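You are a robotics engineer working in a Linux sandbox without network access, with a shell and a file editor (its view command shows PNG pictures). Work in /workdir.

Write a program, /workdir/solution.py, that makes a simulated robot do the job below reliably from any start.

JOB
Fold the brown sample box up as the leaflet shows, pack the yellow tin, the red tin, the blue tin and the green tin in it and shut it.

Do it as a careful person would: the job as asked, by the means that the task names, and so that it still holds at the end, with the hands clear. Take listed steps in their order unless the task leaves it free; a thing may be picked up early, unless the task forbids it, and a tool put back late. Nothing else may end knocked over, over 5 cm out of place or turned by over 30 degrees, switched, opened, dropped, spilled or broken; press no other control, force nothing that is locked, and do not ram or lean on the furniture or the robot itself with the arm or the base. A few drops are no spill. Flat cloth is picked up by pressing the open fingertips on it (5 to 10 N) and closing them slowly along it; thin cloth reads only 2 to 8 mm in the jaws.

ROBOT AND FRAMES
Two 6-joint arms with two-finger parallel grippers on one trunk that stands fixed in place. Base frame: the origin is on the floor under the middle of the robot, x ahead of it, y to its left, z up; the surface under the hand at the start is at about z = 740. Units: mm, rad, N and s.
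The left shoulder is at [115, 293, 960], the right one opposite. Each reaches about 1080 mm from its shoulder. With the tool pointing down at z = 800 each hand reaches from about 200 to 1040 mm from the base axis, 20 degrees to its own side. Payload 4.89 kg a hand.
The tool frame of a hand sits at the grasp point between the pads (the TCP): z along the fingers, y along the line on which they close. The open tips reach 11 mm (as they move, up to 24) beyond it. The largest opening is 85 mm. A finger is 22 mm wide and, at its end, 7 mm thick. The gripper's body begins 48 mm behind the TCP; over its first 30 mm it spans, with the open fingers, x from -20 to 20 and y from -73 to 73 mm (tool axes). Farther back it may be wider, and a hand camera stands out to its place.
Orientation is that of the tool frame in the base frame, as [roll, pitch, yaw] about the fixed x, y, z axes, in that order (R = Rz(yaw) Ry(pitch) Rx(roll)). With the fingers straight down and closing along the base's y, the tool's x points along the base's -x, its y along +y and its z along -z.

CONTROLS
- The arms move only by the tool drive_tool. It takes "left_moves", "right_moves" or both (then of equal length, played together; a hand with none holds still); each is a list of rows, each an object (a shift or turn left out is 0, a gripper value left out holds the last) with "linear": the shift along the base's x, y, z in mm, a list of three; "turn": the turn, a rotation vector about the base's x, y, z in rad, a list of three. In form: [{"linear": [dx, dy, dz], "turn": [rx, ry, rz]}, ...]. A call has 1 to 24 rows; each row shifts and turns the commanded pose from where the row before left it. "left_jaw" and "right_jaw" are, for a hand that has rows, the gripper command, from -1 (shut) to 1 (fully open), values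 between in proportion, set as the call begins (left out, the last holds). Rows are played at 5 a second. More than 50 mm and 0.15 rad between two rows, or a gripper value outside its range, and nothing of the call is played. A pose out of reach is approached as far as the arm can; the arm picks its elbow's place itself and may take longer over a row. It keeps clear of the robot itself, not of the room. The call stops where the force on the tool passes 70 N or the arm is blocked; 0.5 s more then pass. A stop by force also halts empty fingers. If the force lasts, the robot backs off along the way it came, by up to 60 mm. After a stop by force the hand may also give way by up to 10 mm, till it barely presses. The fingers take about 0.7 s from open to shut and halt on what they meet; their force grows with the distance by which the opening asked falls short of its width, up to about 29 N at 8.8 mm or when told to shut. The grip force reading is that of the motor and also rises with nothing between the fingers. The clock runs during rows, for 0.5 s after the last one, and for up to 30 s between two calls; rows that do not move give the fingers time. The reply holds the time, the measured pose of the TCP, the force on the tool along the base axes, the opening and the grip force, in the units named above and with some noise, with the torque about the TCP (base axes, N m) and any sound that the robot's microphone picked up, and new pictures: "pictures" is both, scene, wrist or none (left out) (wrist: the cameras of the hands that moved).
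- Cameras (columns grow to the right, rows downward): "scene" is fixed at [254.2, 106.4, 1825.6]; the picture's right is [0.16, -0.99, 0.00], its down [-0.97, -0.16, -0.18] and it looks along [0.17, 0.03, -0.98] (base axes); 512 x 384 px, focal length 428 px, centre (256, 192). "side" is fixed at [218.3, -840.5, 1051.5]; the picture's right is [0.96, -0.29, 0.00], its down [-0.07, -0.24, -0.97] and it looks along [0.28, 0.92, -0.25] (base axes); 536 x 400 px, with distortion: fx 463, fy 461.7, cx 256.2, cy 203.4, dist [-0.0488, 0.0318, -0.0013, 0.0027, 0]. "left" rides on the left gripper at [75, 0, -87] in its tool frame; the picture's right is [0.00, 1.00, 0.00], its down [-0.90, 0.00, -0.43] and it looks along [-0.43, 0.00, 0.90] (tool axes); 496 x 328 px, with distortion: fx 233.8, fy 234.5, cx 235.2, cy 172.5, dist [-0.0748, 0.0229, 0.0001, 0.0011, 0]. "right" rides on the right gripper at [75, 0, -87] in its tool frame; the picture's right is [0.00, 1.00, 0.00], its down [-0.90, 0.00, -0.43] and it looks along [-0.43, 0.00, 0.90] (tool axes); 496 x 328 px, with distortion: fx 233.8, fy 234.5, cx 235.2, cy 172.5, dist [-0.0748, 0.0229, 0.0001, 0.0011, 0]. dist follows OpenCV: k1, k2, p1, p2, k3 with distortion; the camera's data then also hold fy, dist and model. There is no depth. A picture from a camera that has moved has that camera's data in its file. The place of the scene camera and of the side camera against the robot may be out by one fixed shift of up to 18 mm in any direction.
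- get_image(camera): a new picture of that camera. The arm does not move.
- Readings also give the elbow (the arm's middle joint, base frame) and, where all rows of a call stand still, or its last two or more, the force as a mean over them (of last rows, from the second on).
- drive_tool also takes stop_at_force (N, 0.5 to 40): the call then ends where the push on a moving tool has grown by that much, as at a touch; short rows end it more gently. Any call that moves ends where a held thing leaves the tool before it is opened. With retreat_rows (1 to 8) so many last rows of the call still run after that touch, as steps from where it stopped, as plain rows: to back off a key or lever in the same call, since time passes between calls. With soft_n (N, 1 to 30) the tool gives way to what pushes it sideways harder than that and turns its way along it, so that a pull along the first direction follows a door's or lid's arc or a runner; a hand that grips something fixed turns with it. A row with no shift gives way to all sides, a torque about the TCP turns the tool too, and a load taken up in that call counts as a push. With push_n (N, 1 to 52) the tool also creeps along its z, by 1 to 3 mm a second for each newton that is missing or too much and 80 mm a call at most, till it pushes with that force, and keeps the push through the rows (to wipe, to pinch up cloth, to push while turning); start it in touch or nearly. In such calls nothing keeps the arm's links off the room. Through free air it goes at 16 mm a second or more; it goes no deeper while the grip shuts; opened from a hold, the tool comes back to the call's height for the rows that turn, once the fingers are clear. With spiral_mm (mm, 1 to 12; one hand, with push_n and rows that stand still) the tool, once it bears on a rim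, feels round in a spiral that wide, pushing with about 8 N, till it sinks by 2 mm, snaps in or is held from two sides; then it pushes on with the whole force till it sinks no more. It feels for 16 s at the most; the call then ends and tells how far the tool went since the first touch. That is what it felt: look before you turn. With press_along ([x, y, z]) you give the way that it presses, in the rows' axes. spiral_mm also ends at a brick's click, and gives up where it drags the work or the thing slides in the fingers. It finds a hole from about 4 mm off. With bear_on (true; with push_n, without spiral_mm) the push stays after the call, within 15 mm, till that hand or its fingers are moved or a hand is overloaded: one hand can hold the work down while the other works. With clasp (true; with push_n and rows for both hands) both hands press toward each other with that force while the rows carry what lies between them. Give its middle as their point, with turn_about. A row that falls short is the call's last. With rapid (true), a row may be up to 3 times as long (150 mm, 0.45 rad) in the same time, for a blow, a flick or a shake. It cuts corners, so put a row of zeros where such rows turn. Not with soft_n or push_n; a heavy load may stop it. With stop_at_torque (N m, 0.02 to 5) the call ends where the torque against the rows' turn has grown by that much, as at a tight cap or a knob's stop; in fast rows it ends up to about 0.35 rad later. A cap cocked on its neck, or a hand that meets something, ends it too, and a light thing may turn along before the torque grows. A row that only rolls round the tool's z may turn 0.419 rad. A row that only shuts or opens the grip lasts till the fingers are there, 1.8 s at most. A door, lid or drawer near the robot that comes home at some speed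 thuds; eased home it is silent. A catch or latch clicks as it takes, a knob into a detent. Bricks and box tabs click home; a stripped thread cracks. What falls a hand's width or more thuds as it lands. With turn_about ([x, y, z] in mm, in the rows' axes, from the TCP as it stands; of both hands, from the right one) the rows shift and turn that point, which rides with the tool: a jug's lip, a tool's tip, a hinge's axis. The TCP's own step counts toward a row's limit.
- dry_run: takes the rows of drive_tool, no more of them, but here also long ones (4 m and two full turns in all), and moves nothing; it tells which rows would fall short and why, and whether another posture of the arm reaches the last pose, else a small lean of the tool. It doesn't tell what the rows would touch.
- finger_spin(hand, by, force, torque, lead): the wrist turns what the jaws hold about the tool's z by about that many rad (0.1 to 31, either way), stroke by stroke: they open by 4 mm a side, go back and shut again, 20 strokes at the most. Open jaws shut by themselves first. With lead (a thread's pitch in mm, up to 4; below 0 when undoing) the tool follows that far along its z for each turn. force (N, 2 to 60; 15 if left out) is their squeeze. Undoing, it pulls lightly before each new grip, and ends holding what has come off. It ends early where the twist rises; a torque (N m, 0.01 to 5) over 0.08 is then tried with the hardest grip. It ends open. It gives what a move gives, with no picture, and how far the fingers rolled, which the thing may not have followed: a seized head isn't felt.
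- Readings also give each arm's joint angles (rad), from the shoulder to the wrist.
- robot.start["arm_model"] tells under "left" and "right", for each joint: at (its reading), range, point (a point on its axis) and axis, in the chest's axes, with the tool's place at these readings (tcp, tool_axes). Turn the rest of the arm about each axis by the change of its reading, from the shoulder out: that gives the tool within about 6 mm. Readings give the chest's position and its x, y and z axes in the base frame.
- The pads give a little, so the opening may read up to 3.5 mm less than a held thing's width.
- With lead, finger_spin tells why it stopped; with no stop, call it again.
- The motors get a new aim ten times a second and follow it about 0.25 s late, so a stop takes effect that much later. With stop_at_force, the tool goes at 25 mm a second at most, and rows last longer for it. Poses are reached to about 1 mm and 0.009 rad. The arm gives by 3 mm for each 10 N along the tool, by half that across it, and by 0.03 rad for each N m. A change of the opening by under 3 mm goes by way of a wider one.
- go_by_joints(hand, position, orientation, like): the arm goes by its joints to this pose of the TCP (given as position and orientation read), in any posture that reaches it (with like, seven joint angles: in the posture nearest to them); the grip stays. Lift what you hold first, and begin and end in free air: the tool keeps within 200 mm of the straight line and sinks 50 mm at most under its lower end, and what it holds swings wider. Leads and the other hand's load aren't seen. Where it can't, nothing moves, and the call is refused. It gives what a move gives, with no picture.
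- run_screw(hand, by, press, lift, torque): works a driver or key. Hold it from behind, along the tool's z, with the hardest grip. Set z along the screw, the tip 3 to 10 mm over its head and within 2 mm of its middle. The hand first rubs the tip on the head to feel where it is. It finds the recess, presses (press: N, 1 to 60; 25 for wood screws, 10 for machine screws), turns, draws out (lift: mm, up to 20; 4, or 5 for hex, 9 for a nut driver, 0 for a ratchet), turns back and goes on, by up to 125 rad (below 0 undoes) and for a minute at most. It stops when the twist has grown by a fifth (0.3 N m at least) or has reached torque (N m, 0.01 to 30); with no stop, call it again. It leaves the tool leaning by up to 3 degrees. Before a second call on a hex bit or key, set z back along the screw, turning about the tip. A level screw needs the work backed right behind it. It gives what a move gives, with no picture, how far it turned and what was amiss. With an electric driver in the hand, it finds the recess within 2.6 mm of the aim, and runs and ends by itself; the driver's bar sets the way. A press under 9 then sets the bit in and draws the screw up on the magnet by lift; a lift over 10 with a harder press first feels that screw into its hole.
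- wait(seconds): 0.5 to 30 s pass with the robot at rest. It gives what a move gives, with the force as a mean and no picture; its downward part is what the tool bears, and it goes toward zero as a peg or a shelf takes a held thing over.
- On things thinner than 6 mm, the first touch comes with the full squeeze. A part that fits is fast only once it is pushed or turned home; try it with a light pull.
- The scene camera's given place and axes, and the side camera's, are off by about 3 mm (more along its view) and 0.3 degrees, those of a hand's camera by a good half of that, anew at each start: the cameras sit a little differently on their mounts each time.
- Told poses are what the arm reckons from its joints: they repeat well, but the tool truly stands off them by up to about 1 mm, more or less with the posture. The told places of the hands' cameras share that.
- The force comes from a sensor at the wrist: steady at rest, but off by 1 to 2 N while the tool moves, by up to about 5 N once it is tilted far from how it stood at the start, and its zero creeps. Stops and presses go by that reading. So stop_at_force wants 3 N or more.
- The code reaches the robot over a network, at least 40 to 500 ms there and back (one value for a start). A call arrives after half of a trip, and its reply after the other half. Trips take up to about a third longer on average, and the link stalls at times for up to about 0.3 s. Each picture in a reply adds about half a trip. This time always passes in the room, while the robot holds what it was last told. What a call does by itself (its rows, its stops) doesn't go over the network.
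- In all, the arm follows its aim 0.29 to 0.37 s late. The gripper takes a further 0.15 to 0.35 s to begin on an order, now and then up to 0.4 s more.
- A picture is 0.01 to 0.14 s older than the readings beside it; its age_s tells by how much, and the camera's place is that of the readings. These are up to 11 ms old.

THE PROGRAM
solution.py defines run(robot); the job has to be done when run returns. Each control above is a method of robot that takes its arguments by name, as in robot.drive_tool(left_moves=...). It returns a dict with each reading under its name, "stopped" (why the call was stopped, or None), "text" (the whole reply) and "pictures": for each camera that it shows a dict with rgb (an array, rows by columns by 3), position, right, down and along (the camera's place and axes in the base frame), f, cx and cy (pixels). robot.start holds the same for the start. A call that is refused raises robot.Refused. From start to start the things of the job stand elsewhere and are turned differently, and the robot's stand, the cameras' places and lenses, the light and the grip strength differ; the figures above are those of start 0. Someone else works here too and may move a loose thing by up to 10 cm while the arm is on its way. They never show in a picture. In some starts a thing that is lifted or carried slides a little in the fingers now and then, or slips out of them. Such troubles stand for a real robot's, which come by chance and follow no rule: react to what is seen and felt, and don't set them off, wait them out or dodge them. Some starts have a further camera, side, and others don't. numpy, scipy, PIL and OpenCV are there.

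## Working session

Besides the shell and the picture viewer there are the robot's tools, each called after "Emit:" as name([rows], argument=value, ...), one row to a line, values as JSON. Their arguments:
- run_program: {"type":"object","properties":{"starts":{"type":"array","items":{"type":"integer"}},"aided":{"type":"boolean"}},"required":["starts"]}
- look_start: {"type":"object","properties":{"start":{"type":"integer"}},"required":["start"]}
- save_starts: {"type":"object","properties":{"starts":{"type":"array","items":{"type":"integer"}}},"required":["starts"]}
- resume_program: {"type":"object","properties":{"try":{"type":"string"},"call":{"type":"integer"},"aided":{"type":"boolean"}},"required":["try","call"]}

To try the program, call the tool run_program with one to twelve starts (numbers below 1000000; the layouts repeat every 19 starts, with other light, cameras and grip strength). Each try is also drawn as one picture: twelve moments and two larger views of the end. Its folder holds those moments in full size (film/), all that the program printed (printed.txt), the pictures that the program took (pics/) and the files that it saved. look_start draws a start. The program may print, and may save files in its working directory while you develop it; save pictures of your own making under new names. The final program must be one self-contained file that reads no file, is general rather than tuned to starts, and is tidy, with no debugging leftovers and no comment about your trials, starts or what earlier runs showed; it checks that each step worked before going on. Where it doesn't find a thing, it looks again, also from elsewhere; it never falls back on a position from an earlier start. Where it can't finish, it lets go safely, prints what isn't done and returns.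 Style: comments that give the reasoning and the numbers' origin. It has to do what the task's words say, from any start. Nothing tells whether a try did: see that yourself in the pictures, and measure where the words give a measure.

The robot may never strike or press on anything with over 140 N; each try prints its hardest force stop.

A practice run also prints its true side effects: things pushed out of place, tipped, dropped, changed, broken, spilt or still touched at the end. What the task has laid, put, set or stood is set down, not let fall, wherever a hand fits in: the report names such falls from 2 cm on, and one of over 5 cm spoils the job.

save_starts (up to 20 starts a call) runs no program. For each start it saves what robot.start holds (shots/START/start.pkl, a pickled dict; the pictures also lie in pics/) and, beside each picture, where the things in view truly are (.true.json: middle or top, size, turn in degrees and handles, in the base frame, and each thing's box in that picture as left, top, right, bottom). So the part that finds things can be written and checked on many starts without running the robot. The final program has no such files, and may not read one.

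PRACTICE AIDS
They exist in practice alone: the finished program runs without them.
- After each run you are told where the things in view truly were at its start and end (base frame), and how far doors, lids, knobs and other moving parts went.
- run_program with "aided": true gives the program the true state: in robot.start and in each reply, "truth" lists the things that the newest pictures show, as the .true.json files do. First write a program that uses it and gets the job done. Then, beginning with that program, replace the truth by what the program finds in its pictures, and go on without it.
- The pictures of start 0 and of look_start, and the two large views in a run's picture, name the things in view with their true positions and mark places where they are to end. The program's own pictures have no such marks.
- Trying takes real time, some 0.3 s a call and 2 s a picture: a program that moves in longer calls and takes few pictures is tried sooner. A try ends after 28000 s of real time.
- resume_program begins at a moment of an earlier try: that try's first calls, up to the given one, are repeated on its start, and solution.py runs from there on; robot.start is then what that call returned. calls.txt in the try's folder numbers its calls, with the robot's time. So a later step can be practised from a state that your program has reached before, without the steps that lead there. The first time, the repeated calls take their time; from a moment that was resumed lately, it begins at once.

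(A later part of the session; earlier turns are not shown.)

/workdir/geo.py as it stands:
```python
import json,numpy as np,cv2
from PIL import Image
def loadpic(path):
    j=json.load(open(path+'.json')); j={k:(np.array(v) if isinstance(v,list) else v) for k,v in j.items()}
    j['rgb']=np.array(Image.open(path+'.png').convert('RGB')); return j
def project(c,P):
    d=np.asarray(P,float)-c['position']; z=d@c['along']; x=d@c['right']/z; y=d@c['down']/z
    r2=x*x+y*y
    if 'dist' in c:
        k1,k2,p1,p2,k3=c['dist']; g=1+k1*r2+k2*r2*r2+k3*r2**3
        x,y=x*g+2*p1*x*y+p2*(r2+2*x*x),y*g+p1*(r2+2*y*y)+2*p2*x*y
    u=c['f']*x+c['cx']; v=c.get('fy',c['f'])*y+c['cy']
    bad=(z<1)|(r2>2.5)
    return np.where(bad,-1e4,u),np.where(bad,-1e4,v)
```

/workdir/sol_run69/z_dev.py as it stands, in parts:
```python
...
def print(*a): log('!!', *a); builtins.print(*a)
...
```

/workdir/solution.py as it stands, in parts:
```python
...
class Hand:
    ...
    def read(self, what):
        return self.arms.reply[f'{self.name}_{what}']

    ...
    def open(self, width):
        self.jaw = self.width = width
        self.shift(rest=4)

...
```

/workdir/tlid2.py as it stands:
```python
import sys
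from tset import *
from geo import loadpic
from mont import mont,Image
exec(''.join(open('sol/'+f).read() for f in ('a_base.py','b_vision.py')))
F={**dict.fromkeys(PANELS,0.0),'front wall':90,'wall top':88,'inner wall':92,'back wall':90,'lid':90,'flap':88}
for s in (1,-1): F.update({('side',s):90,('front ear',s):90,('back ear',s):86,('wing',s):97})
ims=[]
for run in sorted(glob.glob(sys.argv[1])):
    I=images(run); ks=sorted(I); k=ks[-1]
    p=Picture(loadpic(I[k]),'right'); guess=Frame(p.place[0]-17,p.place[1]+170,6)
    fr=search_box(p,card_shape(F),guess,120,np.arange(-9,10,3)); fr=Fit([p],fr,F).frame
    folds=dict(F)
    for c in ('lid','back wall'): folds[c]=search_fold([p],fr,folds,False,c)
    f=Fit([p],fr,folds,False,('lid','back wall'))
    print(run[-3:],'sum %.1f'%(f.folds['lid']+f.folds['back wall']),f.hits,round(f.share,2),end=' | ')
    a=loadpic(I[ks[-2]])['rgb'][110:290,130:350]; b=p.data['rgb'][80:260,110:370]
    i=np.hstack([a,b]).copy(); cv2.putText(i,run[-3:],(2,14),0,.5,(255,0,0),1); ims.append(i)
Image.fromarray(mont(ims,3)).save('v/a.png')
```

```bash
cd /workdir; python tlid2.py 'runs/069_*' 2>&1 | tail -15; for s in 252 256; do echo == $s; cat runs/069_start$s/printed.txt; wc -l runs/069_start$s/calls.txt; done; sed -n 300,306p runs/069_start252/calls.txt | cut -c1-300
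```

```text
248 sum 178.4 189 1.0 | 249 sum 176.0 327 0.99 | 250 sum 176.3 277 1.0 | 251 sum 176.0 326 0.99 | 252 sum 174.9 315 0.96 | 253 sum 175.6 325 0.98 | 254 sum 175.4 339 0.97 | 255 sum 178.3 230 1.0 | 256 sum 175.6 333 0.99 | 257 sum 176.1 338 1.0 | 258 sum 176.3 282 0.99 | 259 sum 175.7 254 0.98 | == 252
Trying to pack the green tin: the left hand does not hold the green tin: its jaws read 0.0 mm
The box is folded, packed and shut.
407 runs/069_start252/calls.txt
== 256
Trying to pack the blue tin: the left hand does not hold the blue tin: its jaws read 0.0 mm
The box is folded, packed and shut.
398 runs/069_start256/calls.txt
300 661.4 s drive_tool
301 661.5 s get_image
302 665.3 s drive_tool
303 669.0 s drive_tool
304 670.3 s drive_tool
305 672.8 s drive_tool
306 675.0 s drive_tool
```

View /workdir/v/a.png

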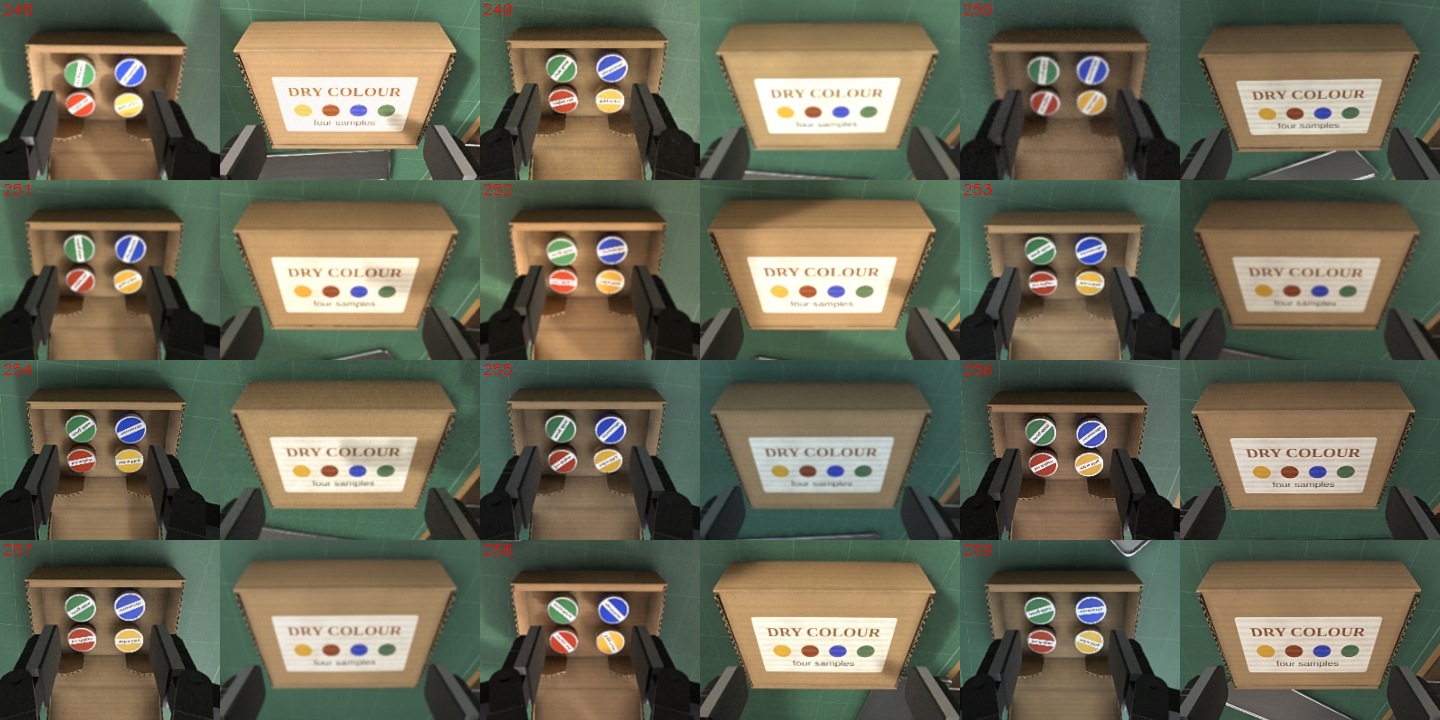

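```bash
cd /workdir; ls runs/069_start252/pics | grep png | tail -24 | tr '\n' ' '; echo; ls runs/069_start256/pics | grep png | tail -26 | tr '\n' ' '; echo; sed -n 345,372p runs/069_start252/calls.txt | tr '\n' ';'; echo; sed -n 320,350p runs/069_start256/calls.txt | tr '\n' ';'
```

```text
370_scene.png 372_left.png 374_left.png 378_left.png 381_left.png 384_left.png 385_scene.png 387_left.png 389_left.png 393_left.png 396_left.png 399_left.png 400_scene.png 402_left.png 404_left.png 414_scene.png 416_left.png 418_left.png 422_left.png 425_left.png 428_left.png 431_left.png 432_left.png 452_right.png 
357_scene.png 359_left.png 361_left.png 365_left.png 368_left.png 371_left.png 372_scene.png 374_left.png 376_left.png 378_left.png 388_scene.png 390_left.png 392_left.png 396_left.png 399_left.png 402_left.png 403_scene.png 405_left.png 407_left.png 409_left.png 413_left.png 416_left.png 419_left.png 422_left.png 423_left.png 443_right.png 
345 740.1 s drive_tool;346 742.5 s drive_tool;347 745.6 s drive_tool;348 745.7 s get_image;349 747.8 s drive_tool;350 751.4 s drive_tool;351 751.5 s get_image;352 753.4 s drive_tool;353 754.7 s drive_tool;354 754.7 s get_image;355 754.9 s get_image;356 759.4 s drive_tool;357 759.5 s get_image;358 761.5 s drive_tool;359 761.6 s get_image;360 763.3 s drive_tool;361 765.6 s drive_tool;362 768.0 s drive_tool;363 769.8 s drive_tool;364 771.9 s drive_tool;365 773.8 s drive_tool;366 776.5 s drive_tool;367 777.3 s drive_tool;368 778.8 s drive_tool;369 778.9 s get_image;370 783.1 s drive_tool;371 783.2 s get_image;372 785.2 s drive_tool;
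320 685.2 s get_image;321 687.9 s drive_tool;322 692.1 s drive_tool;323 692.2 s get_image;324 694.3 s drive_tool;325 695.6 s drive_tool;326 695.7 s get_image;327 695.8 s get_image;328 701.2 s drive_tool;329 701.3 s get_image;330 705.4 s drive_tool;331 705.5 s get_image;332 707.5 s drive_tool;333 707.6 s get_image;334 709.3 s drive_tool;335 711.6 s drive_tool;336 715.1 s drive_tool;337 716.4 s drive_tool;338 718.5 s drive_tool;339 720.3 s drive_tool;340 723.0 s drive_tool;341 723.8 s drive_tool;342 725.3 s drive_tool;343 725.4 s get_image;344 729.4 s drive_tool;345 729.5 s get_image;346 731.5 s drive_tool;347 731.6 s get_image;348 733.3 s drive_tool;349 735.8 s drive_tool;350 737.6 s drive_tool;
```

```bash
cd /workdir; python - <<'E'
from PIL import Image, ImageDraw
L=[('252',x) for x in('400_scene','404_left','414_scene','416_left')]+[('256',x) for x in('372_scene','378_left','388_scene','390_left')]
m=Image.new('RGB',(1600,600))
for i,(s,n) in enumerate(L):
    im=Image.open(f'runs/069_start{s}/pics/{n}.png').convert('RGB')
    if 'scene' in n: im=im.crop((110,60,370,255))
    im=im.resize((400,300)); ImageDraw.Draw(im).text((4,4),s+' '+n,fill=(255,0,0)); m.paste(im,((i%4)*400,(i//4)*300))
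m.save('v/a.png')
E
grep -n "def pinch" -A22 solution.py; grep -n "def travel" -A12 solution.py
```

```text
541:    def pinch(self, least, most, what):
542-        """Shuts the jaws and checks that they hold something of the right thickness."""
543-        self.jaw = 0.0
544-        self.shift(rest=5)
545-        self.check_grip(least, most, what)
546-        self.width = self.read('width')
547-
548-    def check_grip(self, least, most, what):
549-        if not least <= self.read('width') <= most:
550-            raise Trouble(f"the {self.name} hand does not hold the {what}: its jaws read {self.read('width')} mm")
551-
552-    def route(self, tip, axes, over, frame=None):
553-        """Poses up to the height over, across and down to the point, turning the way that the last joint allows."""
554-        ends = []
555-        for place, turned in (self.pose, *self.poses([(tip, axes)], frame=frame)):
556-            tip = place + turned[:, 2] * tip_reach(self.width)
557-            lean, yaw = lean_and_yaw(turned)
558-            ends.append(np.array([*tip, *lean, wrap(yaw, self.mid_yaw(place - 220 * turned[:, 2]))]))
559-        high = [np.array([*end[:2], max(end[2], TABLE + over), *end[3:]]) for end in ends]
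560-        way = high[1] - high[0]
561-        count = 1 + int(max(np.linalg.norm(way[:3]) / 44, np.linalg.norm(way[3:] * [1, 1, 1, np.pi / 180]) / 0.14))
562-        stations = list(np.linspace(*high, count + 1)) + ends[1:]
563-        points = [(s[:3] - BASE.origin, Rotation.from_rotvec(s[3:6]).as_matrix() @ tool(s[6])) for s in stations]
566:    def travel(self, tip, axes, over, width=None, frame=None):
567-        self.lift_off()
568-        if width is not None:
569-            self.jaw = self.width = width
570-        self.arms.drive({self: self.route(tip, axes, over, frame)}, rest=1)
571-        self.sync()
572-
573-    def rise(self, height):
574-        """Straight up from the work. The tool comes upright on the way, or it might get out of reach."""
575-        self.lift_off()
576-        x, y, z = self.tip()
577-        self.move([(np.array([x, y, max(z, height)]), tool(lean_and_yaw(self.pose[1])[1] - self.arms.box.angle))], step=20)
578-
```

View /workdir/v/a.png

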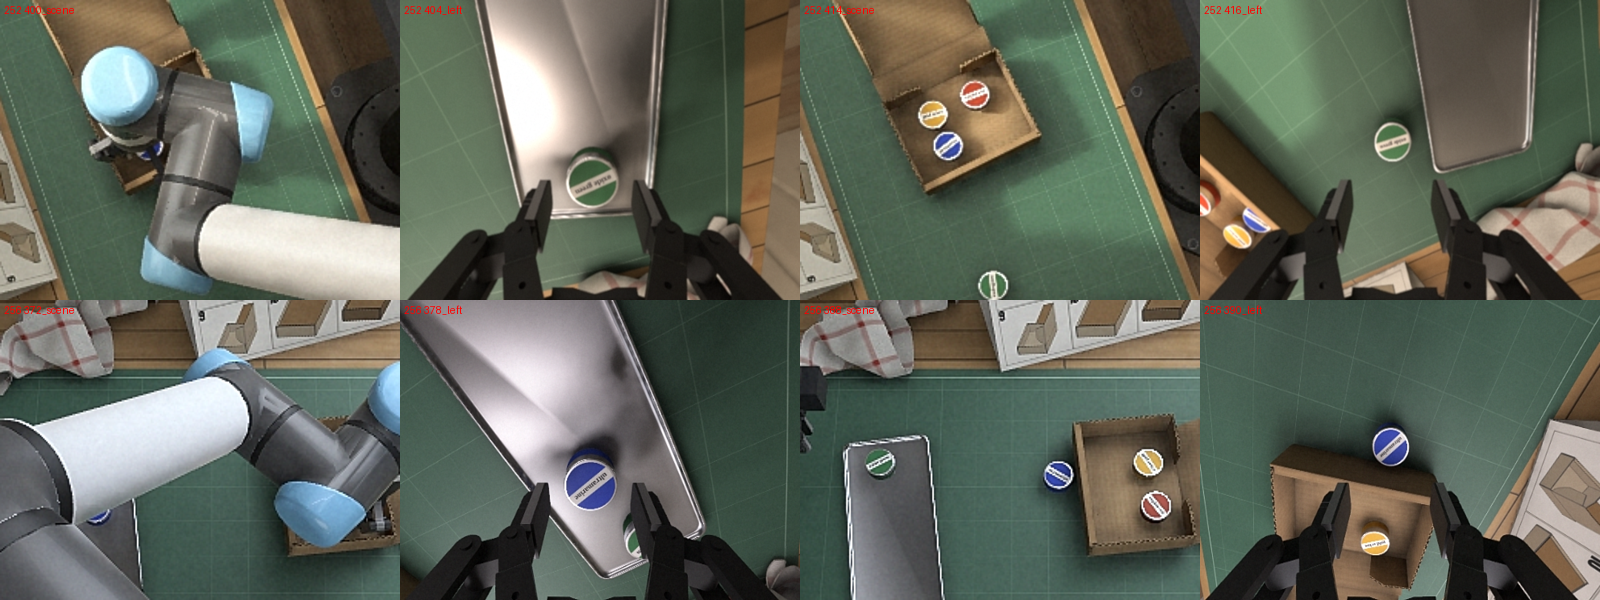

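```bash
cd /workdir; cmp solution.py runs/069_start259/solution.py && echo same; grep -n "open(\|pickle\|truth\|import \|print(" solution.py | grep -v "hand.open\|\.open(\|def open"; echo ---; grep -n -i "trial\|earlier\|debug\|todo\|tested\|\bruns\?\b\|\bstarts\b\|practice" solution.py; echo ---; python - <<'E'
import ast,re
src=open('solution.py').read(); t=ast.parse(src)
names=[n.name for n in ast.walk(t) if isinstance(n,(ast.FunctionDef,ast.ClassDef))]+[x.id for n in t.body if isinstance(n,ast.Assign) for y in n.targets for x in ast.walk(y) if isinstance(x,ast.Name)]
print('unused:',[n for n in names if len(re.findall(r'\b'+n+r'\b',src))<2])
E
grep -n "#\|\"\"\"" solution.py | sed -n 1,400p | cut -c1-170 | sed -n 60,215p
```

```text
same
8:from contextlib import suppress
10:import cv2
11:import numpy as np
12:from scipy.spatial.transform import Rotation
1384:                print(f'Trying to {name}: {trouble}')
1390:                    print(f'Letting go: {trouble}')
1399:            print('Not done: ' + '; '.join([name] + [later for later, _ in steps][:-1]) + '.')
1401:    print('The box is folded, packed and shut.')
---
177:        """The image laid on the level plane z above the mat: rows run along x, columns along y."""
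318:# Each lid's hue and its spread, in the order of packing. The yellow runs from ochre in shade to lemon in glare.
1394:def run(robot):
---
unused: []
431:            if 'held thing left' in stopped:  # card that both fingers touched has sprung away: go on from here
450:    """One arm. A point is (place of the fingertips, tool axes); a pose is the same for the TCP in the base frame."""
454:        self.foot = np.array(arms.reply['arm_model'][name]['point'][0][:2])  # the arm's upright first axis
455:        self.jaw = self.width = min(self.read('width'), 85.0)  # the opening asked for, and the one the fingers have
457:        self.pressing = None  # the spot on which the hand holds the box down
464:        """Takes the measured pose for the commanded one."""
478:        """How far base-frame points lie within the ring, 330 to 870 mm from its foot, where the upright tool works well."""
483:        """How far the elbow is from straight with the fingers pointing along a way; leaning away costs much reach.
487:        """
495:        """The yaw at which the last joint is in the middle of its +-175 degrees; the wrist is 133 off the arm's plane."""
500:        """The yaw nearest to the given one that the last joint allows there, with 7 degrees to spare."""
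506:        """How many rows lie between two poses; a row may shift by 50 mm and turn by 0.15 rad."""
525:        """corner is the spot of the fingertips, in the tool's x and y, that goes through the points."""
542:        """Shuts the jaws and checks that they hold something of the right thickness."""
553:        """Poses up to the height over, across and down to the point, turning the way that the last joint allows."""
574:        """Straight up from the work. The tool comes upright on the way, or it might get out of reach."""
580:        """Comes down slowly till the fingers, or what they hold, bear on something."""
586:        """Keeps pressing on what lies just under the fingers."""
593:        """Ends a press. The commanded pose lies some 10 mm under the measured one then, by the arm's give."""
601:    """A panel that lies flat on the mat and is folded up by the narrow side of the fingertips.
604:    """
611:        """The fingers' side (11 from their middle) at u from the crease."""
615:        """The fingers' corner against the panel's underside, which is half the card's thickness off the crease."""
622:        """Lifts the free edge from the start angle by friction: the fingers press on it toward the crease and swing up."""
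633:        # The tips skim 0.3 over the mat: pressed on it they would stick. A fresh crease takes 4 N at the edge,
634:        # and the fingers' friction is about 0.5, so they must press with over 8 N. The arm gives 0.4 mm a newton.
647:            """Tells whether the edge still bears on the fingers."""
663:        """Goes under the lifted panel, along mm farther in Y, pushes it over to the angle and holds it there."""
673:# ---------------------------------------------------------------- the job
676:    """What a part of the job needs of the box's place, in the box frame.
680:    """
686:        """By how many mm the tightest need is met, with the box's origin at each of the places."""
692:        for name, tip, axes in self.leaning:  # 15 is kept in hand, as the box may come to rest 12 off its goal
697:        """The box's present frame if that will do, else a near one with room to spare."""
708:FROM_AFAR = turn([0, 1, 0], 45) @ tool(90)  # the right hand's wrist leans out over the far side
710:# The fingers come down some 20 beyond each free edge, and lie low in front of the front wall to roll it.
716:# Turned a little to the left, the box keeps the right wrist out of line with its elbow when the tool lies level.
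723:FRONT_WALL = 65.5  # Y of the middle of the finished front wall, which is 9.5 thick
724:SLOTS = [(32, -28), (-32, -28), (32, 22), (-32, 22)]  # for the tins: clear of where the wings and the flap come down
725:TIN_GRIP = 34, 44  # what the jaws read on a tin, which is 40 across
727:LID_SPRUNG = {'back wall': 50, 'lid': 45, 'flap': 55}  # where the creases go back to if the flap does not stay in
734:        self.folds, self.tipped = dict.fromkeys(PANELS, 0.0), False  # the card's state, as last seen
735:        self.mounts = {}  # how far each camera sits off its told place
737:        self.first = 1  # the sign of X of the side that is folded first
740:    # ------------------------------------------------------------ looking
746:        """Finds the blank, the cameras' true places and the free part of the mat."""
748:        # Seen from opposite sides, a camera's error moves the blank opposite ways, so both can be worked out.
770:        """The first side is folded where the blank lies: there must be mat beside it, within a hand's reach."""
775:        """Seeks the box all over the bench and at any turn, with the hands aside. Gives the pictures taken."""
789:        """The best fit of the box where it was, or up to 120 mm from there, and lying either way."""
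801:        """Finds the box and the named creases' angles with a hand's camera. Tells how far the box was off."""
816:        """Looks at the box from the hand's own end, where the other hand and the raised panels hide least."""
822:    # ------------------------------------------------------------ getting about
825:        """1 if the box's front is toward the hand's arm, else -1."""
829:        """A height at which the fingertips clear the card."""
840:        """Frees both hands from whatever they were doing and takes them out of the way."""
844:                if hand.jaw == 0 and hand.read('width') > TIN_GRIP[0]:  # a tin is set down first
848:        for hand in sorted(self.hands, key=lambda hand: bool(hand.pressing)):  # the worker may lean over the holder
853:        """Holds the card to the mat at a spot, while the other hand's camera tells where it lies."""
864:        holder.press(spot, 30)  # on the mat (friction 0.35) this holds well against the 10 N of prying
869:        """Pinches a standing wall from above."""
878:        """Takes the box by a standing wall to a place that suits the stage."""
894:            # A small turn is made with the card gliding on the mat. A big one needs more room than there is between
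895:            # the leaflet and the robot's bench, so it is made above them, over the widest part of the mat.
916:    # ------------------------------------------------------------ folding
919:        """Leaflet step 2. Card springs back by some 55 degrees, less the longer it is held."""
925:        yaw = 90 - 90 * s  # the camera toward the box's middle, away from the shoulders, if the last joint allows
933:        flap.fold(148, 33, 10, -30 * toward)  # any farther and the ears, lying on the flat walls, would be bent back
936:        if self.folds[side] < 80:  # on a side that leans out, the ear stands in the inner wall's way
940:        """Pinches an ear near its tip and rolls it round its upright crease, far enough past square to stay there."""
942:        radius = 52 if end > 0 else 47  # 8 short of the ear's tip
954:        self.folds[ear] = 86  # where it springs back to from 163
964:        """Leaflet step 3."""
969:        """Leaflet step 4. A push would only bend the inner wall, so that is pinched and carries the front wall up."""
976:        flap.pry(self.folds['inner wall'], 50)  # leaves the edge some 12 mm over the mat
979:            """22 along the inner wall, for the front wall's and the inner wall's slopes."""
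996:        """Leaflet step 5 needs two creases that lie 7 apart. Left to itself the inner one would take most of the bend,
998:        """
1003:            """out from the outer crease, for the front wall's slope and the bend there."""
1022:        """Leaflet step 5. One finger backs the front wall; the other rolls the inner wall over the ears and down."""
1030:            """A station is Y and z of the outer fingertip, the tool's lean and the opening that the jaws will have."""
1042:        self.folds.update({'front wall': 47, 'wall top': 35, 'inner wall': 62})  # where it springs to if it does not latch
1043:        # The tabs drag on the floor on their way to the slots. Rising as they squeeze, the fingers take the load off them.
1053:            hand.open(85)  # the walls spring apart, and would cling between half-open jaws
1062:        """The left hand keeps the tabs over their slots, with a grip that lets them slide; the right presses them home."""
1071:        while self.clicks < 2 and presser.force()[2] < 50 and presser.tip()[2] > 49:  # the finished wall is 50 high
1073:        if self.clicks >= 2:  # the tabs click 1 mm deep in their slots; free of the grip, they sink the rest of the way
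1082:        """Leaflet step 6. The left hand holds the front wall at the corner that is out of the right hand's way."""
1091:        """The grip on the front wall with the floor tipped up by the angle."""
1095:        """Leaflet step 7. Tipping the tray upright creases the back wall while the mat keeps the lid straight."""
1101:        # The crease springs back to about 36 degrees. Let go there, the box stays on its lid, ready for the wings.
1112:        if holder is self.left:  # leaning less, to stay over the tipped tray
1118:        """Leaflet step 8. A wing has to lean in a little, or it would land on the side as the lid shuts."""
1122:        yaw = worker.possible_yaw(180, [s * 100, -190, 0])  # the camera on the far side, clear of the other arm
1124:        if s < 0:  # high over the near wing the wrist would meet the right upper arm, so it comes down beside the tray
1136:        """Leaflet step 9. Only the flap's spring against the front wall keeps the lid shut, so it is not overbent."""
1149:        """Sets the tray down on its floor again, with the hand that tipped it: the left one would have to lean too far."""
1168:    # ------------------------------------------------------------ packing
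1171:        """The places of the tins that the picture shows near middle. Chance patterns in wood or cloth stay under 0.7."""
1176:        """Where a tin is. Each place of the left hand gives its camera a new view and frees more of the scene camera's."""
1187:        """The tool's axes and lean for a tin: clear of other tins and the tray's walls, and leaning out near the arm's foot."""
1189:        lean = np.degrees(np.arcsin(np.clip((350 - np.linalg.norm(out)) / 260, 0, 0.4)))  # the wrist is 260 from the tips
1192:            """Up to the 16 that a finger needs round its middle."""
1201:        """The way from a tin to the spot where it should be; infinite if the left hand's camera does not see it there.
1204:        """
1209:        """Grips a tin, looking again at each stage of the way. Gives the fingertips' height and the tool's lean."""
1218:            # Just over the tin, the hand shades its lid from the lamp's glare.
1222:            if np.linalg.norm(miss) < 6:  # the jaws have 8 to spare on each side
1227:        low = 11 + 11 * sin(lean)  # the tips' lower corner stays 4 over the tray when the jaws have shut
1234:        """A tin that has slid in the fingers comes down off its place, or on a neighbour, which is 20 high."""
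1250:        axes, height = tool(-90, -lean), low + 58  # the tin's bottom clears the walls by 10
1263:        """Tins that have slid forward would stand under the flap, which comes down at Y = 57. They are packed anew."""
1268:        for colour, slot in zip(TIN_HUES, SLOTS):  # the back ones come first, and so make room
1273:    # ------------------------------------------------------------ shutting
1276:        """The pose that puts the upper fingertip of the open right hand at a place."""
1280:        """The upper fingertip stays 80 from the lid's crease, or it would drag the box along.
1283:        """
1288:        """The right hand's open jaws take back wall and lid round together; the left holds the box, then tucks the flap in."""
1293:            """The fingertips' upper corner. It stays over 10 above the flap's edge, which would catch on it."""
1296:        # The fingers' flat ends, 22 wide, bear on the front wall's outer edge. Leaning by 30 degrees they keep the
1297:        # gripper clear of the flap, and friction (0.5) still keeps them from wedging the box away.
1302:        if front.force()[2] < 12:  # unheld, the box would be shoved along by its lid
1310:        # Under a slope of 20 the flap's edge would no longer swing in over the front wall.
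1321:        """From behind, a gaping lid shows against the mat beyond the box. The front wall's outline hides its last 6 degrees."""
1333:        """Leaflet step 10. A lid that gapes by under 20 degrees has its flap in already, and needs only the last push."""
1347:        blocked = closing - hand.force()[2] > 9  # a free lid goes home with 3 N
1352:    # ------------------------------------------------------------ the whole
1378:        """Every step begins by looking, so after a trouble it can simply be begun again."""
```

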